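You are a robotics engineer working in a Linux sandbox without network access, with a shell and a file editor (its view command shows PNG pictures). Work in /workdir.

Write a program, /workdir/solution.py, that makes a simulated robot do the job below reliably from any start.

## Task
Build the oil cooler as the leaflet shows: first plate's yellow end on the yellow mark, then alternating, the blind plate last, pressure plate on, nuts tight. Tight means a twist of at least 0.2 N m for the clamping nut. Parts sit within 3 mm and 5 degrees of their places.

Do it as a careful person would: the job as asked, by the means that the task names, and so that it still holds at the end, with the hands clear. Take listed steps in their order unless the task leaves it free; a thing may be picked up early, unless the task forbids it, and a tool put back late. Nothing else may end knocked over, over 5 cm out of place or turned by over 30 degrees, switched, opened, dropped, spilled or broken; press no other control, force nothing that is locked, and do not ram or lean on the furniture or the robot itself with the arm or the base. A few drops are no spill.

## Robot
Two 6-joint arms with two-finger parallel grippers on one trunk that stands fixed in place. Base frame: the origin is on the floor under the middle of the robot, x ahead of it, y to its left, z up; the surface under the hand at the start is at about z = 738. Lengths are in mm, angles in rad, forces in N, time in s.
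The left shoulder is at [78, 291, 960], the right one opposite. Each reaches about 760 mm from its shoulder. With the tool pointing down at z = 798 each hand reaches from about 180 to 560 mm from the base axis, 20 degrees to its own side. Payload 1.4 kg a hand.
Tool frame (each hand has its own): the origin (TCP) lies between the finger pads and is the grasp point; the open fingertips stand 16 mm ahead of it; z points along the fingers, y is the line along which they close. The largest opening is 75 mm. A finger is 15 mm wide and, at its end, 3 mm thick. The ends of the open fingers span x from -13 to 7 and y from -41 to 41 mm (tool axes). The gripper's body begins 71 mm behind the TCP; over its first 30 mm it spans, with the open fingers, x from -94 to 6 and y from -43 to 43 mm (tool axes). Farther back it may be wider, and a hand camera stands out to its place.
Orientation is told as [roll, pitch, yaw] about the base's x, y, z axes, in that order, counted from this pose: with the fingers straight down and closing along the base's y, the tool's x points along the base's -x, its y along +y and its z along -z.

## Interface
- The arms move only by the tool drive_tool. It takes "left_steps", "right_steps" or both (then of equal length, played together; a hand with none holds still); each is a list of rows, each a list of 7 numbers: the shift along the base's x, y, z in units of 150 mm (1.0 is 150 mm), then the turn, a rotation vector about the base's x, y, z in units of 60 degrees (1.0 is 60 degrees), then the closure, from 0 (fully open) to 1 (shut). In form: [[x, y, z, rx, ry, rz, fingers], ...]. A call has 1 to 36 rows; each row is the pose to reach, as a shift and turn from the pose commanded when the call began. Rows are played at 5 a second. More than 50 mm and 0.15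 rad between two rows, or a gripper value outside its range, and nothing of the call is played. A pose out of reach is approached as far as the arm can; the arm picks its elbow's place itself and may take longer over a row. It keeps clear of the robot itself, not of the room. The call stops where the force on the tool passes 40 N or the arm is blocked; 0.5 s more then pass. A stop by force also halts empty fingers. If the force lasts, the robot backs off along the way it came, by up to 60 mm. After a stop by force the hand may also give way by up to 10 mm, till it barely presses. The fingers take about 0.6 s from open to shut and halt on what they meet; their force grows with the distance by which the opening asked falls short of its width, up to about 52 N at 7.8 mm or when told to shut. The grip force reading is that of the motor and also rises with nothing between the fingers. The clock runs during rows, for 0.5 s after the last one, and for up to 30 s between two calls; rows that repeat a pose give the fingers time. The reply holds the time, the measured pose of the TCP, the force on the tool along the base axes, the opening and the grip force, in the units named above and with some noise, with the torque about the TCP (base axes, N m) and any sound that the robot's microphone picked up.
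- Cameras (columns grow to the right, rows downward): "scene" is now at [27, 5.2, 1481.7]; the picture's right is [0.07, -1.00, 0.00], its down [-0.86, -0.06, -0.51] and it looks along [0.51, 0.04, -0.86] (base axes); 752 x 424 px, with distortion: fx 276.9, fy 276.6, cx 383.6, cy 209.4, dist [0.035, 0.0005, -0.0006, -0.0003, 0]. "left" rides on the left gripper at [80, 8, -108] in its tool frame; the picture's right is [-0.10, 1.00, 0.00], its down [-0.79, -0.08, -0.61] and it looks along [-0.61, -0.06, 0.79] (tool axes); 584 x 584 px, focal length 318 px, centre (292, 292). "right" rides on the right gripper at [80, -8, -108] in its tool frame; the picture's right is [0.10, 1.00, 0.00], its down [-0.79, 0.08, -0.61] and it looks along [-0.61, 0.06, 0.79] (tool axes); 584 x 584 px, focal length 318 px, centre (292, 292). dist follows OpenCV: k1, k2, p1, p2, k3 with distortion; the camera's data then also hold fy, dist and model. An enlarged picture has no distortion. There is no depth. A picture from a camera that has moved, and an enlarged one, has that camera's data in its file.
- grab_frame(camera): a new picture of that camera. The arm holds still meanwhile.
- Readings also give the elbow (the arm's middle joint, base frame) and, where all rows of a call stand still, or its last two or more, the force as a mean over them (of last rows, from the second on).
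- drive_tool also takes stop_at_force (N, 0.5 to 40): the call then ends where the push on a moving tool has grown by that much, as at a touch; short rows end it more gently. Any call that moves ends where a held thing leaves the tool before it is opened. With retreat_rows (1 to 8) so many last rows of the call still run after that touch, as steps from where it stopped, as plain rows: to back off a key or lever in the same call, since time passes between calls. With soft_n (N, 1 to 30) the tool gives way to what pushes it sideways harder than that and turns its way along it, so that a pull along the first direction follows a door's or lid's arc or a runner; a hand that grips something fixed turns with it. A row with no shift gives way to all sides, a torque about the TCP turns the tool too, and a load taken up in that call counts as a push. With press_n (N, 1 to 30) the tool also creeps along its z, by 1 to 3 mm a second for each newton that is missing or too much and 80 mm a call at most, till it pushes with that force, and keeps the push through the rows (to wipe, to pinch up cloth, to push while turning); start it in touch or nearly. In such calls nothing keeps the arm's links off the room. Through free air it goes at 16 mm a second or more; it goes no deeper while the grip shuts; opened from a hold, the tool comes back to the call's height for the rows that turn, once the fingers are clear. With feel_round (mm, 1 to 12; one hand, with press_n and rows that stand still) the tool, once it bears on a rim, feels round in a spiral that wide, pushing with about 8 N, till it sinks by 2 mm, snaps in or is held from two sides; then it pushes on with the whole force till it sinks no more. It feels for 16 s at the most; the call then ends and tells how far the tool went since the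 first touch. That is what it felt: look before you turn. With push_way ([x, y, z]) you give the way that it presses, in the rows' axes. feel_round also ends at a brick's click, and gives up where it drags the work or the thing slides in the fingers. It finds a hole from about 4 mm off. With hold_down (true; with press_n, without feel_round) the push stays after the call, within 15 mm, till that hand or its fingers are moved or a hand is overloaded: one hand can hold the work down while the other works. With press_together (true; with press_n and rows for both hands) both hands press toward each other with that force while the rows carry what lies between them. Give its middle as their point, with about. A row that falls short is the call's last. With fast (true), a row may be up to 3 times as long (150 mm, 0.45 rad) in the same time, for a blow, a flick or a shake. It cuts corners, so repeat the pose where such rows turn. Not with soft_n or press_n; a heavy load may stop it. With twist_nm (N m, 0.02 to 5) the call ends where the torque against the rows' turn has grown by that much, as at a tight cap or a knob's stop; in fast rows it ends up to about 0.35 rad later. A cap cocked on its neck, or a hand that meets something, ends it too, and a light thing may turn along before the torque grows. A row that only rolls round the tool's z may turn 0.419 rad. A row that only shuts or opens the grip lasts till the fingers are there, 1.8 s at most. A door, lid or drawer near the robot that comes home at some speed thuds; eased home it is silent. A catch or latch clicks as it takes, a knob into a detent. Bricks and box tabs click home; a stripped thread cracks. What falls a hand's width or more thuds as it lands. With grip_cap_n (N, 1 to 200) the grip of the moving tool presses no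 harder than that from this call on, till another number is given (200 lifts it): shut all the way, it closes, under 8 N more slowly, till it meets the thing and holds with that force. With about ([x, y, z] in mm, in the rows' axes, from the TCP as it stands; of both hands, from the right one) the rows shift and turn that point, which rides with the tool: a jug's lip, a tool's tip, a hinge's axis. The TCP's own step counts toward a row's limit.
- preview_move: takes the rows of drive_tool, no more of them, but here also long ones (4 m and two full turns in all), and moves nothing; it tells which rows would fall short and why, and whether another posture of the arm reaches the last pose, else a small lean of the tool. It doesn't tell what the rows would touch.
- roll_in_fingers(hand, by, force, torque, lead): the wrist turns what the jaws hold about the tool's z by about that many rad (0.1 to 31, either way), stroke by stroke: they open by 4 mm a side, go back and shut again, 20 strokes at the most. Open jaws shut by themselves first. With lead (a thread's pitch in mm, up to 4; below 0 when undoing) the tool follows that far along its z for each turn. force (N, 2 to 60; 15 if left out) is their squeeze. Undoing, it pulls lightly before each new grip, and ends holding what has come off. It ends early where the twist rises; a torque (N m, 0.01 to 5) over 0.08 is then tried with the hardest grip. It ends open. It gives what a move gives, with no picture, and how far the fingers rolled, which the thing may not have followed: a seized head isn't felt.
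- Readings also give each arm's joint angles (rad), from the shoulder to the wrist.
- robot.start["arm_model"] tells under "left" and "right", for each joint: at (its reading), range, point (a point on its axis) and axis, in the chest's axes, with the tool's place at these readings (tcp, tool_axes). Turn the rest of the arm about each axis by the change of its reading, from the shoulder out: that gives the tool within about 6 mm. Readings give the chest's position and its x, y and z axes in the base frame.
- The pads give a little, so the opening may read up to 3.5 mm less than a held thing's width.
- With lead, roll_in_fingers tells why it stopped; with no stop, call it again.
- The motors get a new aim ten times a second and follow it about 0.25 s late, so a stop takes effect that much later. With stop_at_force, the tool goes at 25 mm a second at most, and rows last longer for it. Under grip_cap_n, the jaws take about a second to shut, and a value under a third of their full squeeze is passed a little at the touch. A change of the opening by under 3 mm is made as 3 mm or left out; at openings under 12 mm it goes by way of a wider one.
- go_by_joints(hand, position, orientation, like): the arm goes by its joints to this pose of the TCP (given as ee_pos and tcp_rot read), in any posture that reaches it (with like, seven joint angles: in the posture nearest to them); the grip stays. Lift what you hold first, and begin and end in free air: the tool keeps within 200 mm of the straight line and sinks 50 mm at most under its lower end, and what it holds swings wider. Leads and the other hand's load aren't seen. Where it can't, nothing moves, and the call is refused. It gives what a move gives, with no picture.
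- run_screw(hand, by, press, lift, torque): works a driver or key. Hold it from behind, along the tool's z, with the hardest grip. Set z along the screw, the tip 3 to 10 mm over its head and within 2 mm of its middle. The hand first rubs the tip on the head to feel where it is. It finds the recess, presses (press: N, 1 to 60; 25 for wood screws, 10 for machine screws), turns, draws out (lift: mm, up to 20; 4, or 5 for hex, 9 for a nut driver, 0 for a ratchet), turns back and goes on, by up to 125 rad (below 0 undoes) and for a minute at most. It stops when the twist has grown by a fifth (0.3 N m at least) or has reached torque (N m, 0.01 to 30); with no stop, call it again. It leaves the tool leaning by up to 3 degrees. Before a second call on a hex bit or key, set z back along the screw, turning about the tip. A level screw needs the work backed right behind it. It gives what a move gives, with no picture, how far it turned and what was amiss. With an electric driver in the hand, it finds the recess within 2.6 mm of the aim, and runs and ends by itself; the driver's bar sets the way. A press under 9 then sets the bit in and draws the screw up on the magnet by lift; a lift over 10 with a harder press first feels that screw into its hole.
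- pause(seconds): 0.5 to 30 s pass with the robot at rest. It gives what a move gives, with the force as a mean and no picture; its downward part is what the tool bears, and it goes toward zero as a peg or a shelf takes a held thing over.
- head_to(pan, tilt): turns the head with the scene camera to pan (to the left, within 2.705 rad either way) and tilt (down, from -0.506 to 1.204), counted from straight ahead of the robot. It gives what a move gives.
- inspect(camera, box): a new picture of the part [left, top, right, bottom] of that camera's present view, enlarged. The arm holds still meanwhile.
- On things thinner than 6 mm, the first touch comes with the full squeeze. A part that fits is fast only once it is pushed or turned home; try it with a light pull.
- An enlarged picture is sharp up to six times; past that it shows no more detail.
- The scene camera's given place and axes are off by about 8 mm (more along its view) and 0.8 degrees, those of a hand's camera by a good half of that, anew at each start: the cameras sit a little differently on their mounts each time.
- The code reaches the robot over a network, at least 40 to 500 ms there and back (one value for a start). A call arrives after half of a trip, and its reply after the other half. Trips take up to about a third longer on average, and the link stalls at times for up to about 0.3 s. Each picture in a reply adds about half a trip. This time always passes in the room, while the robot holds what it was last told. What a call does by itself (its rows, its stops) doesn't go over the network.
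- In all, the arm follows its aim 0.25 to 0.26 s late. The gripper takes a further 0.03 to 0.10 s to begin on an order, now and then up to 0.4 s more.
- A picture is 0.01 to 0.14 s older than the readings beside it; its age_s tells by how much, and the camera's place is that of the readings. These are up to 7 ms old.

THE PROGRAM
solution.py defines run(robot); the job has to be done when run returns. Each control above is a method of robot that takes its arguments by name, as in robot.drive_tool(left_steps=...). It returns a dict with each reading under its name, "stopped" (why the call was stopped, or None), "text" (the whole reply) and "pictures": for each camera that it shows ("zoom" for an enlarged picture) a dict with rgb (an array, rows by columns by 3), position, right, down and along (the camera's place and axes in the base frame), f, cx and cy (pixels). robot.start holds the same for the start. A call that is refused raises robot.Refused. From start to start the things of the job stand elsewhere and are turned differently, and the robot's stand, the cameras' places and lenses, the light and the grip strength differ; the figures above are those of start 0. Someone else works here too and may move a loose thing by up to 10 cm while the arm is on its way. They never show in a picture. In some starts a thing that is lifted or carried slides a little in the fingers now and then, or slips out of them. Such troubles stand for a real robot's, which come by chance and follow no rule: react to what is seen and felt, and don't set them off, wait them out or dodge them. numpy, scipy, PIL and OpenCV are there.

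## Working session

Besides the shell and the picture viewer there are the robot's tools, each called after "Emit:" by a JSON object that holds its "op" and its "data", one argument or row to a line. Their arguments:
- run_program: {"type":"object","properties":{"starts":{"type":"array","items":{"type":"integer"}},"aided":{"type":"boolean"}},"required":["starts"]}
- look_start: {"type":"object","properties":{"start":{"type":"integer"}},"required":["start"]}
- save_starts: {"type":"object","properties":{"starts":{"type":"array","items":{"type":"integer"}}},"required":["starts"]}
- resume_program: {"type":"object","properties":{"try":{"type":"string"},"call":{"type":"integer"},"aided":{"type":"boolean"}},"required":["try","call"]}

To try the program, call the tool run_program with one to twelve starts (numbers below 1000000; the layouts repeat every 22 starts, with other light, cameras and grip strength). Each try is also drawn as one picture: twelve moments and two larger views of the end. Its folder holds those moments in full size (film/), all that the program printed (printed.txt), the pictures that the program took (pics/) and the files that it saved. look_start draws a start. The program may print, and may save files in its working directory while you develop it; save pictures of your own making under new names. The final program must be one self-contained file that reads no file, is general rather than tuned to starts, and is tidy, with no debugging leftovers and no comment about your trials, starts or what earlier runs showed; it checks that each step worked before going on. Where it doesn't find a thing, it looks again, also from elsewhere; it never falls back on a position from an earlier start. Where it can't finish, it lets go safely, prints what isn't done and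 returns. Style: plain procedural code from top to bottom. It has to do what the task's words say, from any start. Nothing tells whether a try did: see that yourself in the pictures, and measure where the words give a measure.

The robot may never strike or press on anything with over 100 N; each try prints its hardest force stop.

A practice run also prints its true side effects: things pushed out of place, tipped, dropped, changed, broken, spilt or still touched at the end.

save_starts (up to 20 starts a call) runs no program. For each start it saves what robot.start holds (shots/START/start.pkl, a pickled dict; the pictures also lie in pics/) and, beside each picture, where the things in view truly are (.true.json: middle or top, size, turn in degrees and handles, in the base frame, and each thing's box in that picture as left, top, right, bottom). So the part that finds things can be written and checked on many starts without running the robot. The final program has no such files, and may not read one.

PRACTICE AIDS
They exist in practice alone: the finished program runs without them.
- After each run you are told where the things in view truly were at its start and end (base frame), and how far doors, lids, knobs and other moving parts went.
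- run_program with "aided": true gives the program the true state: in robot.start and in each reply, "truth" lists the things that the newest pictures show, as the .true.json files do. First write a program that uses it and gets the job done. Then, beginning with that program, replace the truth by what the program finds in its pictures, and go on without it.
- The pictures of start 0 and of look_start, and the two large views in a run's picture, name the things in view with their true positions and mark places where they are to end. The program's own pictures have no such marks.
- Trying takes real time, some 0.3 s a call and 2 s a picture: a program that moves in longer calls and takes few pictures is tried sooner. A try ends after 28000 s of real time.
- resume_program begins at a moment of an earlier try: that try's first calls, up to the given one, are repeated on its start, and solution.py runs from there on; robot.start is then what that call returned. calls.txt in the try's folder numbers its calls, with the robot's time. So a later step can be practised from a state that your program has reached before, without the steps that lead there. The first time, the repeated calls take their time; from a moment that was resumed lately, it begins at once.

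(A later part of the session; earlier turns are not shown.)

```bash
cd /workdir && cat src/a_geometry.py src/b_vision.py
```

```text
"""Builds the plate oil cooler: eight channel plates, the blind plate, the pressure plate and four nuts.

Lengths are in mm and poses are 4 x 4 matrices. A part's frame lies in the middle of its top face, with x toward its
yellow end and z up. The arms are first calibrated against the cooler's base; after that every part is found with the
head camera, measured again with the hand camera, and checked once it has been put in place.
"""
import contextlib
import functools
import itertools

import cv2
import numpy as np
from numpy.linalg import inv, norm
from scipy.optimize import least_squares
from scipy.spatial.transform import Rotation

SIDE = {"left": 1.0, "right": -1.0}
OTHER = {"left": "right", "right": "left"}
DOWN = np.diag([-1.0, 1.0, -1.0])
DEG = np.pi / 180
TIP = 12.3                  # fingertips ahead of the TCP
DROOP = np.array([0, 0.004, 0.007, 0, 0, 0])      # of the joints behind their motors, under the arm's weight
BASE_HEIGHT = 52.0          # top of the cooler's base over the table
RAIL_HEIGHT = 14.0
PLATE_ON_RAILS = 16.0       # top of a plate's sheet over the table
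PLATE_STEP = 4.0
COVER_THICKNESS = 8.0
NUT_HEIGHT = 16.0
KNURL_HEIGHT = 12.0         # the nut's wide upper part; a narrower collar is under it
KNURL_RADIUS = 12.8
COLLAR_RADIUS = 8.7
COVER_TOP = 9 * PLATE_STEP + COVER_THICKNESS
PIN_HEIGHT = 64.0
STUD_HEIGHT = 57.2
ON_TIPS = {"plate": PIN_HEIGHT + 2, "cover": PIN_HEIGHT + COVER_THICKNESS, "nut": STUD_HEIGHT + NUT_HEIGHT}
PINS = [(89.0, 0.0), (-89.0, 0.0)]
STUDS = [(52.0, 37.0), (-52.0, -37.0), (-52.0, 37.0), (52.0, -37.0)]
BODIES = {"plate": [((-95, -29, -2), (95, 29, 2))],       # the boxes that a part fills, by two corners each
          "cover": [((-107, -48, -COVER_THICKNESS), (107, 48, 0)), ((-20, -7, 0), (20, 7, 26))],
          "nut": [((-12, -12, -NUT_HEIGHT), (12, 12, 0))]}

world = {}                  # the robot, the base's pose, the head camera's correction, the parts seen last
arms = {}                   # for each hand: its readings, its commanded pose and its calibration


# ---------------------------------------------------------------- geometry

def rot(vector):
    return cv2.Rodrigues(np.array(vector, float))[0]


def rotvec(R):
    return Rotation.from_matrix(R).as_rotvec()


def rx(angle):
    return rot([angle, 0, 0])


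def ry(angle):
    return rot([0, angle, 0])


def rz(angle):
    return rot([0, 0, angle])


def pose(place=(0, 0, 0), R=np.eye(3)):
    T = np.eye(4)
    T[:3, :3], T[:3, 3] = R, place
    return T


def raised(T, height):
    return pose([0, 0, height]) @ T


def heading(T):
    return np.arctan2(T[1, 0], T[0, 0])


def levelled(T):
    return pose(T[:3, 3], rz(heading(T)))


def apply(T, points):
    return np.asarray(points, float) @ T[:3, :3].T + T[:3, 3]


def nudge(T, change):
    return T @ pose(change[:3], rot(change[3:]))


def gap(A, B):
    """The shift and turn that lead from A to B, in A's axes."""
    D = inv(A) @ B
    return np.r_[D[:3, 3], rotvec(D[:3, :3])]


def corners(low, high):
    return list(itertools.product(*zip(low, high)))


def tilt_of(T):
    return np.arccos(np.clip(T[2, 2], -1, 1))


def resting_nut(spot, R):
    """The pose of a nut with the axes R that touches the floor, with the middle of its knurl over a spot there."""
    rims = [(KNURL_RADIUS, 0), (KNURL_RADIUS, KNURL_HEIGHT), (COLLAR_RADIUS, NUT_HEIGHT)]
    height = max(radius * np.sin(tilt_of(R)) + depth * R[2, 2] for radius, depth in rims)
    return pose(np.add(spot, [*R[:2, 2] * KNURL_HEIGHT / 2, height]), R)


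def unit(vectors):
    return vectors / (norm(vectors, axis=-1, keepdims=True) + 1e-12)


def forward(hand, q):
    """The tool's pose for six joint angles."""
    s, forearm = SIDE[hand], 1.811 - q[1] - q[2]
    pitch = ry(q[1] + q[2] + q[3] - np.pi)
    R = pitch @ rx(s * (q[4] - np.pi / 2)) @ rz(s * q[5]) @ DOWN
    wrist = [20 + 264 * np.sin(q[1]) + 252.2 * np.cos(forearm), 0, 264 * np.cos(q[1]) + 252.2 * np.sin(forearm)]
    return pose([60, 300 * s, 960], rz(-s * q[0])) @ pose(wrist - 74 * pitch[:, 2] + R @ [44, 0, 166.3], R)


def inverse(hand, T):
    """The joint angles for a pose of the tool, and how many mm the arm could stretch further."""
    s, R = SIDE[hand], T[:3, :3]
    wrist = T[:3, 3] - R @ [44, 0, 166.3] - [60, 300 * s, 960]
    azimuth = np.arctan2(wrist[1], wrist[0])
    M = rz(-azimuth) @ R @ DOWN
    pitch, lean, roll = np.arctan2(M[0, 2], M[2, 2]), -np.arcsin(M[1, 2]), np.arctan2(M[1, 0], M[1, 1])
    out, up = np.hypot(wrist[0], wrist[1]) - 20 + 74 * np.sin(pitch), wrist[2] + 74 * np.cos(pitch)
    span = np.hypot(out, up)
    bend = np.arccos(np.clip((span ** 2 - 264 ** 2 - 252.2 ** 2) / (2 * 264 * 252.2), -1, 1))
    rise = np.arctan2(up, out) + np.arctan2(252.2 * np.sin(bend), 264 + 252.2 * np.cos(bend))
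    shoulder, elbow = np.pi / 2 - rise, 1.811 - np.pi / 2 + bend
    q = [-s * azimuth, shoulder, elbow, pitch + np.pi - shoulder - elbow, np.pi / 2 + s * lean, s * roll]
    return np.array(q), 516.2 - span


@functools.cache
def alignment(hand):
    """For a rad of offset in each joint, the shift and turn of the whole arm that best make up for it at the work."""
    moves, errors = [], []
    for corner in corners((300, 150 * SIDE[hand], 800), (450, 450 * SIDE[hand], 1000)):
        q = inverse(hand, pose(corner, DOWN))[0]
        *moved, place = [forward(hand, q + step)[:3, 3] for step in np.eye(7, 6) / 1e4]
        moves.append(np.c_[np.eye(3), np.cross(np.eye(3), place).T])
        errors.append((place - moved).T * 1e4)
    return np.linalg.lstsq(np.vstack(moves), np.vstack(errors), rcond=None)[0]


def offsets_at(hand, read):
    """How far the joints truly stand from their readings.

    Their own offsets show little in the TCP's place, as if the arm had been aligned with the work afterward. A
    stretched arm cannot bend enough for that, so there the offsets show more."""
    own, T = arms[hand]["offsets"], forward(hand, read)
    step = (inverse(hand, nudge(pose(), alignment(hand) @ own / 1e3) @ T)[0] - inverse(hand, T)[0]) * 1e3
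    return own + DROOP + step / max(1, np.abs(step).max() / 0.16)


def as_read(hand, q):
    """The readings at which the joints truly stand at q."""
    read = q
    for _ in range(3):
        read = q - offsets_at(hand, read)
    return read


def reserves(hand, T):
    """How far a pose lies within the arm's stretch, the wrist's bend and its roll; below zero it is out of reach."""
    q, stretch = inverse(hand, T)
    read = as_read(hand, q) if stretch > 0 else q
    wrist = [1.48, 2.02] - np.maximum(np.abs(read), np.abs(q) - 0.04)[[3, 5]]
    return stretch - 64.5 * max(0.22, 0.28 + q[2] - read[2]) ** 2, *200 * wrist


def spare_reach(hand, T):
    return min(reserves(hand, T))


# ---------------------------------------------------------------- edge models of the parts

BLUE, YELLOW, LINE, DARK, ANY = range(5)    # what lies on the inner side of an edge


def stroke(points, kind, z=0.0, wall=0, step=4.0):
    """Samples along a polyline with its inside on the left: place, direction, kind, whether a wall drops from it."""
    points = np.array([list(p) + [z] * (3 - len(p)) for p in points], float)
    rows = []
    for a, b in zip(points[:-1], points[1:]):
        n = max(1, int(norm(b - a) / step))
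        rows += [[*(a + (b - a) * (i + 0.5) / n), *unit(b - a), kind, wall] for i in range(n)]
    return np.array(rows)


def circle(x, y, z, radius, kind, n=12, way=1, wall=0):
    angles = np.arange(n) * 2 * np.pi / n
    return np.array([[x + radius * c, y + radius * s, z, -s * way, c * way, 0, kind, wall]
                     for c, s in zip(np.cos(angles), np.sin(angles))])


def shape(edges, posts=(), boxes=()):
    """A model: edge samples, round posts (x, y, profile by radius and height) and boxes that hide things."""
    return dict(edges=np.vstack(edges), posts=posts, boxes=boxes)


def base_shape(top=None, with_top=True):
    """The cooler's base. A top part, given as (kind, pose), hides what is under it and may lend its own edges."""
    edges = [stroke([(84, 50), (-105, 50), (-110, 45), (-110, -45), (-105, -50), (84, -50)], BLUE, wall=1, step=5),
             stroke([(84, -50), (84, 50)], BLUE),
             stroke([(84, -50), (110, -50), (110, 50), (84, 50)], YELLOW, wall=1)]
    edges += [circle(x, y, PIN_HEIGHT, 1.5, ANY, 6) for x, y in PINS]
    edges += [circle(x, y, STUD_HEIGHT, 2.15, ANY, 6) for x, y in STUDS]
    posts = [(x, y, [(4.4, 20), (4.4, 52), (1.5, PIN_HEIGHT)]) for x, y in PINS]
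    posts += [(x, y, [(4, 25), (4, 53), (2.15, STUD_HEIGHT)]) for x, y in STUDS]
    if top is None:
        return shape(edges + [circle(x, y, 0, 7.2, BLUE, 10, -1) for x in (67, -67) for y in (14.5, -14.5)], posts)
    kind, T = top
    if with_top:
        own = SHAPES["fitted cover" if kind == "cover" else kind]["edges"]
        edges.append(np.c_[apply(T, own[:, :3]), own[:, 3:6] @ T[:3, :3].T, own[:, 6:]])
    (low, high), *handle = BODIES[kind]
    boxes = [((*low[:2], -1), (*high[:2], T[2, 3] - 1.5))] + [np.add(box, [0, 0, T[2, 3]]) for box in handle]
    boxes += [((x - 12, y - 12, 0), (x + 12, y + 12, STUD_HEIGHT + 5)) for x, y in world["studs taken"]]
    return shape(edges, posts, boxes)


def plate_shape():
    gasket = [(0, -26), (53.3, -26), (53.3, -8), (60.3, -1), (79.5, 6), (79.5, 20), (74, 26), (0, 26)]
    end = [(78, -29), (91, -29), (95, -25), (95, -5.4), (83.6, -5.4), (83.6, 5.4), (95, 5.4), (95, 25), (91, 29),
           (78, 29)]
    return shape([stroke(gasket, LINE, 0.8), stroke([(-x, y) for x, y in gasket], LINE, 0.8),
                  circle(67, -14.5, 0.8, 9.7, LINE, 16), circle(-67, -14.5, 0.8, 9.7, LINE, 16),
                  stroke([(56, 24), (56, -3)], YELLOW), stroke([(56, -29)] + end + [(56, 29)], YELLOW, wall=1),
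                  stroke([(-x, -y) for x, y in end], ANY, wall=1)])


def cover_shape(fitted):
    """The pressure plate. Once it is fitted, its holes are filled and its lower rim stands out."""
    rims = [s * np.array([(-103, -48), (103, -48), (107, -44), (107, 44), (103, 48)]) for s in (1, -1)]
    edges = [stroke(rim, BLUE, wall=1, step=5) for rim in rims]
    if fitted:
        return shape(edges + [stroke(1.001 * rim, ANY, -COVER_THICKNESS, step=5) for rim in rims])
    edges += [circle(x, y, 0, 4.85, BLUE, way=-1) for x, y in PINS]
    return shape(edges + [circle(x, y, 0, 4.4, BLUE, way=-1) for x, y in STUDS])


def nut_shape(pic, T):
    """A nut at T as this picture shows it: the outlines of its knurl and collar, and the face that is in view."""
    eye, edges = apply(inv(T), pic["pose"][:3, 3]), []
    for radius, end in ((KNURL_RADIUS, 0), (COLLAR_RADIUS, -NUT_HEIGHT)):
        rims = np.vstack([circle(0, 0, z, radius, ANY, int(3 * radius))[:, :3] for z in (end, -KNURL_HEIGHT)])
        hull = cv2.convexHull(np.float32(project(pic, T, rims)), returnPoints=False).ravel()
        edges.append(stroke(rims[np.r_[hull, hull[0]]], ANY, step=2))
    if eye[2] > -KNURL_HEIGHT:
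        collar = edges[1][:, :3]
        passing = collar - (eye - collar) * (KNURL_HEIGHT + collar[:, 2:]) / (eye - collar)[:, 2:]
        edges[1] = edges[1][norm(passing[:, :2], axis=1) > KNURL_RADIUS + 2]
    if abs(unit(eye)[2]) > 0.2:
        way, face, mouth = (1, 0, 0) if eye[2] > 0 else (-1, -KNURL_HEIGHT, 1 - NUT_HEIGHT)
        rim = circle(0, 0, face, KNURL_RADIUS, ANY, 38)
        edges += [rim[rim[:, :2] @ unit(eye[:2]) > 2], circle(0, 0, mouth, 4.2, DARK, 24, way)]
    return shape(edges)


def finger_shape(opening):
    """The outline of both fingers as their own camera sees it, in the tool's frame."""
    rim = [(-31, 0, -22.3), (-25, 0, -12.3), (-18, 0, -2.3), (-10, 0, 7.7), (-3, 0, 14), (7, 0, 14), (7, 1.7, 14),
           (7, 6, -12.3), (7, 17.5, -42.3)]
    return shape([stroke([(x, s * (opening / 2 + y), z) for x, y, z in rim][::-s], DARK, step=1.5) for s in (1, -1)])


SHAPES = {"plate": plate_shape(), "cover": cover_shape(False), "fitted cover": cover_shape(True),
          "bore": shape([circle(0, 0, 0, 4.3, DARK, 48)])}


# ---------------------------------------------------------------- fitting models to pictures

def pixels(pic, points):
    """Where points, given in the camera's frame, lie in the picture."""
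    return points[..., :2] / np.maximum(points[..., 2:], 1.0) * pic["f"] + [pic["cx"] - 0.5, pic["cy"] - 0.5]


def project(pic, T, points):
    return pixels(pic, apply(inv(pic["pose"]) @ T, points))


def sample(image, at):
    at = at.astype(np.float32)
    return cv2.remap(image, at[..., 0], at[..., 1], cv2.INTER_LINEAR, borderMode=cv2.BORDER_REPLICATE)


def camera_pose(picture):
    axes = np.stack([picture["right"], picture["down"], picture["along"]], 1)
    return pose(picture["position"], Rotation.from_matrix(axes).as_matrix())


def prepare(picture, T):
    """A picture taken from the pose T, with a mask of the pixels that can be used."""
    free = np.zeros(picture["rgb"].shape[:2], np.uint8)
    free[2:-2, 2:-2] = 1
    return dict(picture, pose=T, free=free, image=cv2.GaussianBlur(picture["rgb"].astype(np.float32), (0, 0), 0.6))


def mask_out(pic, T, points):
    """The picture without what a convex body at T hides."""
    hull = cv2.convexHull(np.clip(project(pic, T, points), -5000, 5000).round().astype(np.int32))
    free = cv2.fillConvexPoly(pic["free"].copy(), hull, 0)
    return dict(pic, free=cv2.polylines(free, [hull], True, 0, 6))


def mask_gripper(pic, tool, opening):
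    for s in (1, -1):
        for part in ([(6, 0, TIP), (6, 2, TIP), (-5, 0, TIP), (-12, 0, 6), (6, 6, -14), (-27, 0, -14)],
                     [(6, 6, -14), (6, 0, -14), (-27, 0, -14), (6, 27, -56), (6, 0, -56), (-60, 0, -50)]):
            pic = mask_out(pic, tool, [(x, s * (opening / 2 + y), z) for x, y, z in part])
    return mask_out(pic, tool, corners((-94, -68, -110), (10, 68, -54)))


def visible_edges(model, eye):
    rows = [model["edges"]]
    for x, y, profile in model["posts"]:
        side = unit(np.array([y - eye[1], eye[0] - x]))
        rows += [stroke([(*((x, y) + s * radius * side), z) for radius, z in profile], ANY, step=3) for s in (1, -1)]
    edges = np.vstack(rows)
    for box in model["boxes"]:
        ray = unit(eye - edges[:, :3]) + 1e-9
        near, far = np.sort([(corner - edges[:, :3]) / ray for corner in np.array(box)], axis=0)
        edges = edges[far.min(1) < np.maximum(near.max(1), 0)]
    return edges


def match(pic, model, T, reach):
    """For the samples of a model at T (camera frame): place, normal, nearest fitting edge pixel and its weight."""
    eye = inv(T)[:3, 3]
    edges = visible_edges(model, eye)
    at = pixels(pic, apply(T, edges[:, :3]))
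    seen = sample(pic["free"], at[None])[0] > 0
    if seen.sum() < max(20, 0.2 * len(edges)):
        return None
    edges, at = edges[seen], at[seen]
    points, way, kind = edges[:, :3], edges[:, 3:6], edges[:, 6]
    outward = np.cross(way, [0, 0, 1.0])
    along = pixels(pic, apply(T, points + way)) - at
    normal = unit(along)[:, ::-1] * [-1, 1]
    width = np.abs(np.sum((pixels(pic, apply(T, points + outward)) - at) * normal, 1))
    across = np.where(kind == LINE, np.maximum(1.7 * width + 0.3, 1.3), 1.0)[:, None, None] * normal[:, None]
    steps = np.arange(-reach - 0.5, reach + 0.6, 0.5)
    line = at[:, None] + steps[:, None] * normal[:, None]
    inner, middle, outer = [sum(sample(pic["image"], row + j * along[:, None]) for j in (-0.7, 0, 0.7)) / 3
                            for row in (line - across, line, line + across)]
    change = inner - outer
    bluer = change[..., 2] - change[..., 0]
    walled = ((edges[:, 7] > 0) & (np.sum(outward * unit(eye - points), 1) > 0.08))[:, None]
    contrast = np.choose(kind.astype(int)[:, None], [
        np.where(walled, change[..., 2], bluer), np.where(walled, change[..., 0], -bluer),
        np.minimum(inner.max(2), outer.max(2)) - middle.max(2), -change.mean(2), norm(change, axis=2) / 1.7])
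    contrast = contrast / (middle.mean((1, 2))[:, None] + 15)
    a, b, c = contrast[:, :-2], contrast[:, 1:-1], contrast[:, 2:]
    merit = np.where((b >= a) & (b > c) & (b > 0.04), b / (np.abs(b) + 0.3), 0) * np.exp(-(steps[1:-1] / reach) ** 2)
    best = np.arange(len(edges)), merit.argmax(1)
    a, b, c, found = a[best], b[best], c[best], merit[best] > 0
    offset = steps[1:-1][best[1]] + np.where(found, 0.25 * (c - a) / np.maximum(2 * b - a - c, 1e-6), 0)
    return points, normal, at + normal * offset[:, None], found * np.clip(b / 0.15, 0, 1)


def fit(pic, model, guess, slack, reaches=(12, 8, 5, 3, 2, 2)):
    """Pulls a model from its guessed pose onto the picture's edges; gives its pose and the share of edges found."""
    first = T = inv(pic["pose"]) @ guess
    prior = np.diag(1 / np.square(slack))
    for reach in reaches:
        matched = match(pic, model, T, reach)
        if matched is None:
            return guess, 0.0
        points, normal, found, weight = matched
        for _ in range(4):
            P = apply(T, points)
            miss = np.sum((found - pixels(pic, P)) * normal, 1)
            slope = np.c_[normal, -np.sum(normal * P[:, :2], 1) / P[:, 2]] * pic["f"] / P[:, 2:] @ T[:3, :3]
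            J = np.c_[slope, np.cross(points, slope)]
            w = weight / (1 + (miss / (0.35 * reach)) ** 2) ** 2 / (0.5 * reach) ** 2
            T = nudge(T, np.linalg.solve(J.T @ (J * w[:, None]) + prior, J.T @ (w * miss) + prior @ gap(T, first)))
    return pic["pose"] @ T, float(np.mean(weight * (np.abs(miss) < 0.5 * reaches[-1])))


def best_fit(pic, model, guesses, slack, reaches=(12, 8, 5, 3, 2, 2)):
    """The best of the fits from several guesses; it stops at the first one that is beyond doubt."""
    best = None, -1.0
    for guess in guesses:
        best = max(best, fit(pic, model, guess, slack, reaches), key=lambda result: result[1])
        if best[1] > 0.85:
            break
    return best


def along_sight(pic, T, height):
    """T moved along the line of sight until it lies that much higher."""
    sight = pic["pose"][:3, 3] - T[:3, 3]
    return pose(sight * height / sight[2]) @ T


def from_above(pic, T, half, scale):
    """The picture laid onto the plane z = 0 of T, rows along y and columns along x, and which of it is in view."""
    x, y = np.meshgrid(*[np.arange(-int(h / scale), int(h / scale) + 1) * scale for h in half])
    at = project(pic, T, np.dstack([x, y, 0 * x]))
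    blur = 0.4 * scale * pic["f"] / norm(T[:3, 3] - pic["pose"][:3, 3])
    return sample(cv2.GaussianBlur(pic["image"], (0, 0), blur), at), sample(pic["free"], at)


def peaks(score, scale, count, apart):
    """The highest separate cells of a map from above, and their shifts from its middle."""
    score, found = score.astype(np.float32), []
    while len(found) < count and score.max() > 0:
        row, col = np.unravel_index(score.argmax(), score.shape)
        found.append(((row, col), [(col - score.shape[1] // 2) * scale, (row - score.shape[0] // 2) * scale, 0]))
        cv2.circle(score, (int(col), int(row)), int(apart / scale), 0, -1)
    return found


def search(pic, model, T, radius, turns, count=1, scale=1.5):
    """The likeliest poses of a flat part in the plane of T, within radius (x, y) of it and at the given turns."""
    size = int(125 / scale)
    top, free = from_above(pic, T, np.add(radius, 125), scale)
    level = cv2.GaussianBlur(top.mean(2), (0, 0), 5) + 15
    gy, gx = np.gradient(cv2.GaussianBlur(top[..., 2] - top[..., 0], (0, 0), 0.7)) / level
    strength = np.hypot(gx, gy) + 0.1
    line = cv2.morphologyEx(top.max(2), cv2.MORPH_BLACKHAT, np.ones((5, 5))) / level
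    line = line / (line + 0.3)
    maps = [cv2.GaussianBlur((m * free).astype(np.float32), (0, 0), 1.3)
            for m in (gx / strength, gy / strength, 2 * (line - cv2.GaussianBlur(line, (0, 0), 4)))]
    edges = model["edges"][model["edges"][:, 6] != ANY]
    sign = (edges[:, 6] == BLUE) * 1.0 - (edges[:, 6] == YELLOW)
    scores = []
    for turn in turns:
        points, way = edges[:, :3] @ rz(turn).T, edges[:, 3:6] @ rz(turn).T
        cells = tuple(np.round(points[:, 1::-1] / scale).astype(int).T + size)
        total = 0
        for image, weight in zip(maps, (-way[:, 1] * sign, way[:, 0] * sign, edges[:, 6] == LINE)):
            if weight.any():
                stamp = np.zeros((2 * size + 1, 2 * size + 1), np.float32)
                np.add.at(stamp, cells, weight)
                total = total + cv2.matchTemplate(image, stamp, cv2.TM_CCORR)
        scores.append(total)
    which = np.argmax(scores, 0)
    return [T @ pose(shift, rz(turns[which[cell]])) for cell, shift in peaks(np.max(scores, 0), scale, count, 30)]


def search_bores(pic, T, radius, count):
    """Places in the plane of T where an even, brass-coloured ring surrounds a black hole."""
    top, free = from_above(pic, T, np.add(radius, 12), 1.0)
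    distance = np.hypot(*np.mgrid[-12:13, -12:13])

    def mean(image, low, high):
        band = ((distance >= low) & (distance <= high)).astype(np.float32)
        return cv2.filter2D(image, -1, band / band.sum())

    ring = mean(top, 6.5, 10.5)
    spread = np.sqrt(np.maximum(mean(top ** 2, 6.5, 10.5) - ring ** 2, 0).sum(2))
    score = 0.7 - (mean(top[..., 0], 0, 2.5) + 1.5 * spread + 3) / (ring[..., 0] + 3)
    score *= (ring[..., 2] < 0.75 * ring[..., 0]) & (mean(free.astype(np.float32), 0, 10.5) > 0.9)
    return [T @ pose(shift) for _, shift in peaks(score, 1.0, count, 20)]


def search_brass(pic, T, radius, count):
    """Places in the plane of T of patches as small as a nut that are more strongly coloured than the floor."""
    size = KNURL_RADIUS * pic["f"] / norm(T[:3, 3] - pic["pose"][:3, 3])
    red, _, blue = cv2.split(cv2.GaussianBlur(pic["image"], (0, 0), 0.1 * size))
    colour = (red - blue) / (red + blue + 10)
    floor, free = from_above(dict(pic, image=colour), T, radius, 1.0)
    level = float(np.percentile(floor[free == free.max()], 65)) - 0.03
    patches = cv2.morphologyEx(np.maximum(colour, level), cv2.MORPH_TOPHAT, np.ones((int(3 * size),) * 2))
    score, _ = from_above(dict(pic, image=cv2.GaussianBlur(patches, (0, 0), 0.55 * size)), T, radius, 1.0)
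    summits = score == cv2.dilate(score, np.ones((9, 9)))
    return [T @ pose(shift) for _, shift in peaks((score - 0.045) * summits * free, 1.0, count, 15)]


def brass_within(pic, outlines):
    """How much more brassy the picture is just inside than just outside, along each of several like outlines."""
    rim = outlines[:, cv2.convexHull(np.float32(outlines[0]), returnPoints=False).ravel()]
    inward = 0.12 * (rim.mean(1, keepdims=True) - rim)
    change = (sample(pic["traits"], rim + inward) - sample(pic["traits"], rim - inward))[..., 2:]
    return np.sum(change * unit(np.maximum(change.mean(1, keepdims=True), 0.01)), 2)


def find_nut(pic, around, radius):
    """A nut that lies as the pose `around` does, within a radius of it: its pose and the quality of the fit.

    Its outline has to follow edges and to enclose brass, since the glints on the knurl make stronger edges still."""
    if "traits" not in pic:
        logs = np.log(pic["image"] + 15)
        gy, gx = np.gradient(logs, axis=(0, 1))
        slopes = ((gx + 1j * gy) ** 2).sum(2) / ((gx ** 2 + gy ** 2).sum(2) + 0.01) * pic["free"]
        pic["traits"] = cv2.GaussianBlur(np.dstack([slopes.real, slopes.imag, -np.diff(logs)]), (0, 0), 1)
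    edges, steps = nut_shape(pic, around)["edges"], np.arange(-radius, radius + 0.1, 0.8)
    shifts = np.array(list(itertools.product(steps, steps, (0,))))
    c, s = unit(project(pic, around, edges[:, :3] + edges[:, 3:6]) - project(pic, around, edges[:, :3])).T
    at = project(pic, pose(), apply(around, edges[:, :3]) + shifts[:, None])
    on = sample(pic["traits"], at)
    aligned = on[..., 0] * (s * s - c * c) - on[..., 1] * 2 * c * s
    brassier = np.clip(brass_within(pic, at) / 0.25, -1, 1)
    T = pose(shifts[np.argmax(aligned.mean(1) + brassier.mean(1))]) @ around
    slack = [10, 10, 2] + [0.01] * 3 if abs(around[2, 2]) > 0.99 else [3] * 3 + [0.2] * 3
    for reaches in ((4, 3), (3, 2, 2)):
        T, quality = fit(pic, nut_shape(pic, T), T, slack, reaches)
    return T, quality


def identify_nut(pic, spot):
    """The pose of a nut that rests in any way on a spot of the floor, and how sure it is that this is a nut."""
    best = None, -1.0
    for tilt in (180, 0, 90, 20, 160, 45, 135, 68, 112):
        for yaw in range(0, 360, 20 if tilt % 180 else 360):
            T, quality = find_nut(pic, resting_nut(spot, rz(yaw * DEG) @ ry(tilt * DEG)), 12)
            brassy = brass_within(pic, project(pic, T, nut_shape(pic, T)["edges"][None, :, :3])) > 0.03
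            best = max(best, (T, quality * brassy.mean()), key=lambda nut: nut[1])
            if best[1] > 0.88:
                return best
    return best


def is_blind(pic, T):
    """Whether the plate at T lacks the ports that a channel plate has inside its gasket."""
    port, slack = shape([circle(0, 0, 0, 7.2, ANY, 24)]), (0.7, 0.7, 0.1, 0.001, 0.001, 0.001)
    return all(fit(pic, port, T @ pose([x, 14.5, 0]), slack, (3, 2, 2))[1] < 0.6 for x in (67, -67))


def find_lying(pic, kind, around, radius, turns, count):
    """Plates or covers near the plane of the pose `around`, as (pose, quality)."""
    model, found = SHAPES[kind], []
    for T in search(pic, model, around, radius, turns, count):
        guesses = [along_sight(pic, T, height) for height in (0, 4, -4, -14)]
        flat = best_fit(pic, model, guesses, (20, 20, 6, 0.008, 0.008, 0.1), (8, 5, 3, 2, 2))
        guesses = [flat[0]] + [T @ pose(R=ry(slope)) for slope in (0, 0.15, -0.15)] if flat[1] < 0.85 else []
        leaning = best_fit(pic, model, guesses, (20, 20, 15, 0.2, 0.2, 0.1), (12, 8, 8, 5, 3, 2, 2))
        found.append(leaning if leaning[1] > flat[1] + 0.07 else flat)
    return found
```

```bash
cd /workdir && cat src/c_motion.py src/d_looking.py
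```

```text
# ---------------------------------------------------------------- moving the arms

FRICTION = np.array([0.0055, 0.013, 0.007, 0.0045, 0.005, 0.0045])     # how far each joint trails its command
STIFFNESS = np.array([80.0, 80.0, 80.0, 10.0, 10.0, 10.0])             # N m per rad of each joint
LEVER = np.array([480.0, 520.0, 330.0, 240.0, 170.0, 90.0])            # mm at the work per rad of each joint
PLAY = 0.0024                                                          # of the first joint, behind its motor
WEIGHTS = {"plate": 0.5, "cover": 4.2, "nut": 0.4}


class Trouble(Exception):
    """A step did not go as it should have."""


class Unseen(Trouble):
    """A camera did not find what it was to look at."""


class Missing(Trouble):
    """The part that comes next is not among those seen."""


class Moved(Trouble):
    """A part does not lie where the grip that was chosen can take it."""


def play_left(turned):
    """The share of the first joint's lag that remains after a turn: a quick swing takes most of it up."""
    return 0.3 if abs(turned) > 1.5 * DEG else 1.0


def keep_pose(hand, T):
    arm = arms[hand]
    turned = inverse(hand, T)[0][0] - inverse(hand, arm.get("read", T))[0][0]
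    arm.update(read=T, play=np.clip(arm["play"] - turned, -PLAY, PLAY) * play_left(turned))


def keep_readings(reply):
    for hand, arm in arms.items():
        R = Rotation.from_euler("xyz", reply[hand + "_tcp_rot"]).as_matrix() @ DOWN
        keep_pose(hand, pose(reply[hand + "_ee_pos"], R))
        arm.update(opening=reply[hand + "_gripper_width"], torque=reply[hand + "_torque"],
                   angles=list(reply[hand + "_joint angles"]))


def readings(hand):
    return inverse(hand, arms[hand]["read"])[0] + [arms[hand]["play"], 0, 0, 0, 0, 0]


def joints(hand):
    return readings(hand) + offsets_at(hand, readings(hand))


def tool_pose(hand):
    """Where the tool truly is, by the readings and the calibration."""
    return forward(hand, joints(hand))


def between(A, B, step=30.0, turn=0.12):
    """Poses along the straight way from A to B, without A."""
    shift, spin = B[:3, 3] - A[:3, 3], rotvec(B[:3, :3] @ A[:3, :3].T)
    n = max(1, int(np.ceil(max(norm(shift) / step, norm(spin) / turn))))
    return [pose(A[:3, 3] + shift * k / n, rot(spin * k / n) @ A[:3, :3]) for k in range(1, n + 1)]


def command(hand, aims, **options):
    """Plays commanded poses; tells why the robot stopped, or None."""
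    arm = arms[hand]
    pace = 2 if options.get("fast") else 1
    aims = [T for A, B in zip([arm["aim"]] + aims, aims) for T in between(A, B, 48, 0.148 * pace)]
    for first in range(0, len(aims), 36):
        part, now = aims[first:first + 36], arm["aim"]
        rows = np.round([[*(T - now)[:3, 3] / 150, *rotvec((T @ inv(now))[:3, :3]) / (60 * DEG), arm["closure"]]
                         for T in part], 6)
        reply = world["robot"].drive_tool(**{hand + "_steps": rows.tolist()}, **options)
        keep_readings(reply)
        arm["aim"] = part[-1]
        if reply["stopped"] or ("out of reach" in reply["text"] and rows[:, :6].any()):
            note("STOPPED", hand, reply["text"])  #dbg
            for halted in arms.values() if reply["stopped"] else [arm]:
                halted["aim"] = halted["read"]
            return reply["stopped"] or "the pose was not reached"
    return None


def sag(hand, q):
    """How far the joints give way to each newton that hangs from the fingertips."""
    heights = [apply(forward(hand, q + step), [0, 0, TIP])[2] for step in np.eye(7, 6) / 1000]
    return (heights[6] - np.array(heights[:6])) / STIFFNESS


def follow(hand, path, **options):
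    """Takes the tool along true poses, leading each joint by its friction and its load."""
    arm = arms[hand]
    start = passed = joints(hand)
    way, aims = np.zeros(6), []
    for T in path:
        q = inverse(hand, T)[0]
        moves = np.abs(q - passed) * LEVER > 0.4
        way = np.where(moves, np.sign(q - passed) * [play_left(2 * (q - passed)[0]), 1, 1, 1, 1, 1], way)
        passed = np.where(moves, q, passed)
        aims.append(forward(hand, as_read(hand, q) + arm["bias"] + FRICTION * way - arm["load"] * sag(hand, q)))
    stopped = command(hand, aims, **options)
    trace("follow", hand=hand, start=start, q=q, end=joints(hand), bias=arm["bias"].copy(), way=way, n=len(path), load=arm["load"])  #dbg
    if stopped:
        raise Trouble(f"the {hand} arm was stopped: {stopped}")
    return (q - joints(hand)) * np.abs(way)


def glide(hand, path):
    """Follows a path through free air, and learns from how far the joints end short of it."""
    arm, short = arms[hand], follow(hand, path)
    arm["bias"] = np.clip(arm["bias"] + 0.15 * np.clip(short, -0.012, 0.012), -0.025, 0.025)


def move(hand, T, step=30.0):
    glide(hand, between(tool_pose(hand), T, step))


def miss(hand, T):
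    """How far the tool is off T: sideways, in height, and by its turn at 50 mm from the TCP."""
    now = tool_pose(hand)
    return np.array([norm((now - T)[:2, 3]), abs((now - T)[2, 3]), 50 * norm(gap(now, T)[3:])])


def settle(hand, T, within=(1.0, 1.5, 0.7), tries=8):
    """Goes to T through free air and corrects until the tool rests there."""
    for _ in range(tries):
        if np.all(miss(hand, T) < within):
            return
        move(hand, T, 15.0)


def set_fingers(hand, opening):
    arm = arms[hand]
    arm["closure"] = 1 - opening / 75
    command(hand, [arm["aim"]] * 2)


def facing(yaw, tilt=0.0):
    """The tool's axes: turned by yaw from straight down and tilted about the closing line (camera down if < 0)."""
    return rz(yaw) @ DOWN @ ry(tilt)


def within_reach(hand, T, pivot=None):
    """T, brought within the arm's reach: leaned about the pivot if there is one, else drawn toward the shoulder."""
    inward = unit(np.array([60 - T[0, 3], 300 * SIDE[hand] - T[1, 3], 0]))
    for step in range(150):
        stretch, bend, roll = reserves(hand, T)
        if bend < 0 or (stretch < 0 and pivot is not None and step < 30):
            about = pose(T[:3, 3] if pivot is None else pivot)
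            T = about @ pose(R=rot(0.5 * DEG * np.cross([0, 0, 1], inward))) @ inv(about) @ T
        elif stretch < 0:
            T = pose(max(1, -stretch) * inward) @ T
        elif roll < -2:
            T = T @ pose(R=rz(0.5 * DEG * SIDE[hand] * np.sign(inverse(hand, T)[0][5])))
        else:
            break
    return T


def travel(hand, goal, height):
    """Rises to the height, crosses over there by the way that the wrist can turn, and sinks to the goal."""
    now = tool_pose(hand)
    A, B = [within_reach(hand, raised(T, max(0, height - T[2, 3]))) for T in (now, goal)]
    yaw_a, yaw_b = [SIDE[hand] * (q[5] - q[0]) for q in (inverse(hand, A)[0], inverse(hand, B)[0])]
    lean_a, lean_b = rz(-yaw_a) @ A[:3, :3], rz(-yaw_b) @ B[:3, :3]
    shift, spin = B[:3, 3] - A[:3, 3], rotvec(lean_b @ lean_a.T)
    n = 1 + int(max(norm(shift) / 40, np.hypot(yaw_b - yaw_a, norm(spin)) / 0.135))
    across = [pose(A[:3, 3] + k * shift, rz(yaw_a + k * (yaw_b - yaw_a)) @ rot(k * spin) @ lean_a)
              for k in np.arange(1, n + 1) / n]
    glide(hand, [within_reach(hand, T) for T in between(now, A) + [A] + across + between(B, goal)])


def parking_pose(hand):
    return pose([190, 530 * SIDE[hand], 1005], DOWN)


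def is_parked(hand):
    return norm((tool_pose(hand) - parking_pose(hand))[:3, 3]) < 50


def park(hand):
    """Takes a hand aside. Rows only shift its commanded pose, so that pose is then given outright, against drift."""
    arm, robot = arms[hand], world["robot"]
    if not is_parked(hand):
        travel(hand, parking_pose(hand), 980)
        place, turn = arm["aim"][:3, 3], Rotation.from_matrix(arm["aim"][:3, :3] @ DOWN).as_euler("xyz")
        with contextlib.suppress(robot.Refused):
            keep_readings(robot.go_by_joints(hand=hand, position=place.tolist(), orientation=turn.tolist(),
                                             like=arm["angles"]))


# ---------------------------------------------------------------- looking and calibrating

def zoom_box(pic, place, width):
    """The part of a picture that shows so many mm around a place."""
    rows, cols = pic["rgb"].shape[:2]
    depth = apply(inv(pic["pose"]), place)[2]
    half = min(pic["f"] * width / depth, cols) / 2 * np.array([1, rows / cols])
    middle = np.clip(project(pic, pose(), place), half, [cols, rows] - half)
    return [int(round(edge)) for edge in (*(middle - half), *(middle + half))]


def fetch_picture(camera, box=None):
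    robot = world["robot"]
    reply = robot.grab_frame(camera=camera) if box is None else robot.inspect(camera=camera, box=box)
    return next(iter(reply["pictures"].values()))


def scene_picture(place, width):
    picture = fetch_picture("scene", zoom_box(world["scene"], place, width))
    return prepare(picture, world["scene"]["pose"])


def hand_picture(hand, box=None):
    arm = arms[hand]
    picture = fetch_picture(hand, box)
    keep_pose(hand, camera_pose(picture) @ inv(arm["given mount"]))
    tool = tool_pose(hand)
    return mask_gripper(prepare(picture, tool @ arm["mount"]), tool, arm["opening"])


def viewpoint(hand, place, R, distance, above=0.25):
    """The tool's pose with axes R from which its camera sees a place, so many rad above the picture's middle."""
    mount = arms[hand]["mount"]
    seen = apply(mount, distance * np.array([0, -np.sin(above), np.cos(above)]))
    return within_reach(hand, pose(place - R @ seen, R), place)


def find_base():
    """Finds the cooler's base with the head camera and levels that camera by it."""
    model = base_shape()
    for pan, tilt, higher in ((0.0, 1.0, 0), (0.25, 0.9, -30), (-0.25, 0.9, 30)):
        keep_readings(world["robot"].head_to(pan=pan, tilt=tilt))
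        world["robot"].pause(seconds=0.5)
        picture = fetch_picture("scene")
        world["scene"] = prepare(picture, camera_pose(picture))
        middle = pose([500, 0, 738 + BASE_HEIGHT + higher])
        pic = scene_picture(middle[:3, 3], 1100)
        guesses = search(pic, model, middle, (180, 400), np.arange(0, 360, 4) * DEG, 3, 2.5)
        rough, _ = best_fit(pic, model, guesses, (20, 20, 20, 0.02, 0.02, 0.1))
        pic = scene_picture(rough[:3, 3], 400)
        guesses = [along_sight(pic, levelled(rough), height) for height in (0, -15, 15)]
        base, quality = best_fit(pic, model, guesses, (20, 20, 20, 0.03, 0.03, 0.1))
        if quality > 0.72:
            world["base"], world["base in scene"] = levelled(base), inv(pic["pose"]) @ base
            return
    raise Trouble("the cooler's base was not found")


def measure_mount(hand):
    """Finds how the camera sits on the hand from the outline of the open fingers."""
    arm = arms[hand]
    pic = prepare(fetch_picture(hand), arm["given mount"])
    guesses = [pose(pic["pose"][:3, :3] @ [right, down, along])
               for down in (0, -6, 6) for right in (0, -6, 6) for along in (0, 12, -12, 25, -25, 40)]
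    tool, quality = best_fit(pic, finger_shape(arm["opening"]), guesses, (6, 6, 8, 0.008, 0.008, 0.008),
                             (20, 12, 8, 5, 3, 2, 2))
    note("fingers", hand, gap(pose(), tool), quality)  #dbg
    if quality > 0.72:
        arm["mount"] = inv(tool) @ arm["given mount"]
        arm["fingers"].append(inv(arm["mount"])[:3, 3])


def solve_calibration(views, first_base):
    """Fits the base's pose, the joints' offsets and the cameras' mounts to all views of the base."""
    def adopt(x):
        world["base"] = nudge(first_base, [*x[:3], 0, 0, x[3]])
        for arm, part in zip(arms.values(), x[4:].reshape(2, 12)):
            arm["offsets"], arm["mount"] = part[:6], nudge(arm["given mount"], part[6:])

    def misfit(x):
        adopt(x * spread)
        seen = [gap(world["base"], forward(hand, q + offsets_at(hand, q)) @ arms[hand]["mount"] @ base)
                / [0.8, 0.8, 0.5, 0.003, 0.003, 0.003] for hand, q, base in views]
        fingers = [apply(arm["mount"], tcp) / 0.2 for arm in arms.values() for tcp in arm["fingers"]]
        return np.concatenate([x] + seen + fingers)

    spread = np.array([15, 15, 15, 0.015] + ([0.02] * 3 + [0.05, 0.05, 0.03] + [5] * 3 + [0.01] * 3) * 2)
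    result = least_squares(misfit, np.zeros(28))
    adopt(result.x * spread)
    note("calibration", np.abs(result.fun[28:]).max(), world["base"][:3, 3], [(a["offsets"] / DEG, gap(a["given mount"], a["mount"])[:3], [apply(a["mount"], t) for t in a["fingers"]]) for a in arms.values()])  #dbg
    world["table"] = world["base"][2, 3] - BASE_HEIGHT
    world["scene"]["pose"] = world["base"] @ inv(world["base in scene"])


def calibrate():
    """Each hand looks at the base from several sides."""
    first_base, model, views = world["base"], base_shape(), []
    stations = [(-20, 10, 0, 330), (-30, -15, 0, 340), (-90, -10, 0, 310), (-120, -15, 30, 310), (-90, 0, 30, 340),
                (-60, -15, 15, 340), (60, 15, 30, 320), (30, 15, 30, 310)]
    for hand, s in SIDE.items():
        for yaw, tilt, pitch, distance in stations:
            base, R = world["base"], ry(-pitch * DEG) @ facing(s * yaw * DEG, tilt * DEG)
            travel(hand, viewpoint(hand, base[:3, 3], R, distance), base[2, 3] + 130)
            if len(arms[hand]["fingers"]) < 2:
                measure_mount(hand)
            pic = hand_picture(hand)
            guesses = itertools.chain([base], (T for height in (0, -20, 20, -40, 40) for T in search(
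                pic, model, raised(base, height), (80, 80), np.arange(-12, 13, 2) * DEG, 1, 2.5)))
            seen, quality = best_fit(pic, model, guesses, (30, 30, 30, 0.1, 0.1, 0.1), (16, 12, 8, 8, 5, 3, 2, 2))
            note("view", hand, quality, gap(base, seen))  #dbg
            if quality > 0.75:
                views.append((hand, readings(hand), inv(pic["pose"]) @ seen))
                solve_calibration(views, first_base)
        if sum(view[0] == hand for view in views) < 3:
            raise Trouble(f"the {hand} hand's camera did not find the base")
        park(hand)


def views_by_hand():
    """Each hand looks behind the cooler and over its own side of the table."""
    base, views = world["base"], []
    for hand, s in SIDE.items():
        for x, y, yaw, tilt, distance in ((100, 0, -80, 15, 320), (0, 330, 0, 10, 400)):
            middle = pose([base[0, 3] + x, base[1, 3] + s * y, world["table"]])
            goal = viewpoint(hand, middle[:3, 3], facing(s * yaw * DEG, tilt * DEG), distance)
            travel(hand, within_reach(hand, raised(goal, max(0, base[2, 3] + 110 - goal[2, 3]))), base[2, 3] + 130)
            views.append((middle, hand_picture(hand)))
        park(hand)
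    return views


def is_on_cooler(pic, T):
    """Whether a plate or cover that was seen at T is one on the cooler; its distance may have been misjudged."""
    base, top = world["base"], world["top"][1][2, 3] if world["top"] else 0
    heights, half = (range(0, 80, 10), (110, 45)) if T[2, 3] > base[2, 3] - 10 else ([top], (20, 20))
    return any(np.all(np.abs(gap(base, along_sight(pic, T, base[2, 3] + up - T[2, 3]))[:2]) < half) for up in heights)


def survey(by_hand=False):
    """Finds the loose parts with the head camera, and with the hands' too if asked; gives the pictures."""
    for hand in SIDE:
        park(hand)
    middles = [pose([500, world["base"][1, 3] + side, world["table"]]) for side in (0, 340, -340)]
    views = [(middle, scene_picture(middle[:3, 3], 780)) for middle in middles]
    views += views_by_hand() if by_hand else []
    world["parts"] = {"plate": [], "cover": [], "nut": []}
    for kind, height, turns, count in (("plate", PLATE_ON_RAILS, np.arange(0, 360, 5) * DEG, 10),
                                       ("cover", COVER_THICKNESS, np.arange(0, 180, 4) * DEG, 3)):
        seen = [(quality, T, pic) for middle, pic in views
                for T, quality in find_lying(pic, kind, raised(middle, height), (280, 340), turns, count)
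                if quality > 0.7]
        for _, T, pic in sorted(seen, key=lambda sight: -sight[0]):
            known = any(norm(T[:3, 3] - part["pose"][:3, 3]) < 15 for part in world["parts"][kind])
            if not known and not is_on_cooler(pic, T):
                world["parts"][kind].append(dict(pose=T, blind=kind == "plate" and is_blind(pic, T)))
    survey_nuts(views, by_hand)
    note("SURVEY", [(kind, [(p["pose"], p["blind"]) for p in parts]) for kind, parts in world["parts"].items()], world["studs taken"])  #dbg
    return [pic for _, pic in views]


def without_parts(pic, margin):
    """The picture without what the cooler and the known parts hide."""
    for to_block, half in obstacles():
        pic = mask_out(pic, inv(to_block), corners(-half - margin, half + margin))
    return pic


def nut_sightings(views, count):
    """Spots on the table or on the fitted cover where there may be a nut, the likeliest first."""
    floors = [(middle, (230, 220), pic, without_parts(pic, -2)) for middle, pic in views]
    if world["top"] and world["top"][0] == "cover":
        floors.insert(0, (raised(world["base"], COVER_TOP), (110, 55), views[0][1], views[0][1]))
    for finder, height in ((search_bores, NUT_HEIGHT), (search_brass, 10)):
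        for floor, radius, pic, searched in floors:
            for T in finder(searched, raised(floor, height), radius, count):
                if not world["clutter"] or room_over(T[None, :3, 3], False)[0] <= RAIL_HEIGHT:
                    yield raised(T, -height)[:3, 3], pic


def survey_nuts(views, thorough):
    """Looks closely at the sightings, at all of them or until the nuts are found, and notes which nuts are on studs."""
    nuts, world["studs taken"] = [], []
    for spot, pic in nut_sightings(views, 12 if thorough else 6):
        if any(norm(along_sight(pic, T, spot[2] + 12 - T[2, 3])[:2, 3] - spot[:2]) < 18 for T, _ in nuts):
            continue
        nut, sureness = identify_nut(scene_picture(spot, 380) if norm(pic["pose"][:3, 3] - spot) > 600 else pic, spot)
        note("sighting", spot, nut, sureness)  #dbg
        if sureness > (0.55 if thorough else 0.66) and all(norm((nut - T)[:3, 3]) > 8 for T, _ in nuts):
            nuts.append((nut, sureness))
        if sum(sureness > 0.72 for _, sureness in nuts) == len(STUDS) and not thorough:
            break
    for T, _ in sorted(nuts, key=lambda nut: -nut[1])[:len(STUDS)]:
        under = [stud for stud in STUDS if norm(gap(world["base"], T)[:2] - stud) < 11 and tilt_of(T) < 25 * DEG]
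        world["studs taken"] += under
        if not under:
            world["parts"]["nut"].append(dict(pose=T, blind=False))


def map_clutter(pics):
    """Notes how much room to leave over the plates' rails and over other bright things, such as racks and leaflets.

    There are two maps: one leaves a margin around these things, the other none."""
    def disc(cells):
        return cv2.getStructuringElement(cv2.MORPH_ELLIPSE, (cells, cells))

    middle, green = pose([500, world["base"][1, 3], world["table"] + 30]), 0
    for pic in pics:
        top, free = from_above(without_parts(pic, 6), middle, (320, 760), 2.0)
        green = np.maximum(green, top[..., 1] * free)
    bright = cv2.morphologyEx(np.uint8(green > 1.4 * np.median(green[green > 0])), cv2.MORPH_CLOSE, disc(15))
    cv2.drawContours(bright, cv2.findContours(bright, cv2.RETR_EXTERNAL, cv2.CHAIN_APPROX_NONE)[0], -1, 1, -1)
    bright = cv2.morphologyEx(bright, cv2.MORPH_OPEN, disc(19))
    heights = 175.0 * cv2.erode(bright, disc(11))
    for part, x in itertools.product(world["parts"]["plate"], (55, -55)):
        ends = (apply(inv(middle) @ part["pose"], [(x, -44, 0), (x, 44, 0)])[:, :2] + (320, 760)) / 2
        heights = np.maximum(heights, cv2.polylines(0 * heights, [np.int32(ends.round())], False, RAIL_HEIGHT, 8))
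    maps = [np.float32(np.pad(np.maximum(heights, 40 * grow(bright, disc(7))), 1)) for grow in (cv2.dilate, cv2.erode)]
    world["clutter"] = middle[:2, 3] - (322, 762), *maps
    cv2.imwrite("clutter.png", np.uint8(np.dstack([green, green, np.maximum(green, 255 * (heights > 0))])))  #dbg


def room_over(points, with_margin):
    """How high over the table a hand has to stay at these points."""
    corner, wide, tight = world["clutter"]
    return sample(wide if with_margin else tight, (points[None, :, :2] - corner) / 2)[0]


def begin(robot):
    world.update({"robot": robot, "top": None, "studs taken": [], "clutter": None})
    for hand in SIDE:
        arms[hand] = dict(offsets=np.zeros(6), bias=np.zeros(6), play=0.0, load=0.0, closure=0.0, fingers=[], grip=None,
                          failed=[])
    keep_readings(robot.start)
    for hand, arm in arms.items():
        arm["aim"], arm["view"] = arm["read"], robot.start["pictures"][hand]
        arm["given mount"] = arm["mount"] = inv(arm["read"]) @ camera_pose(arm["view"])
```

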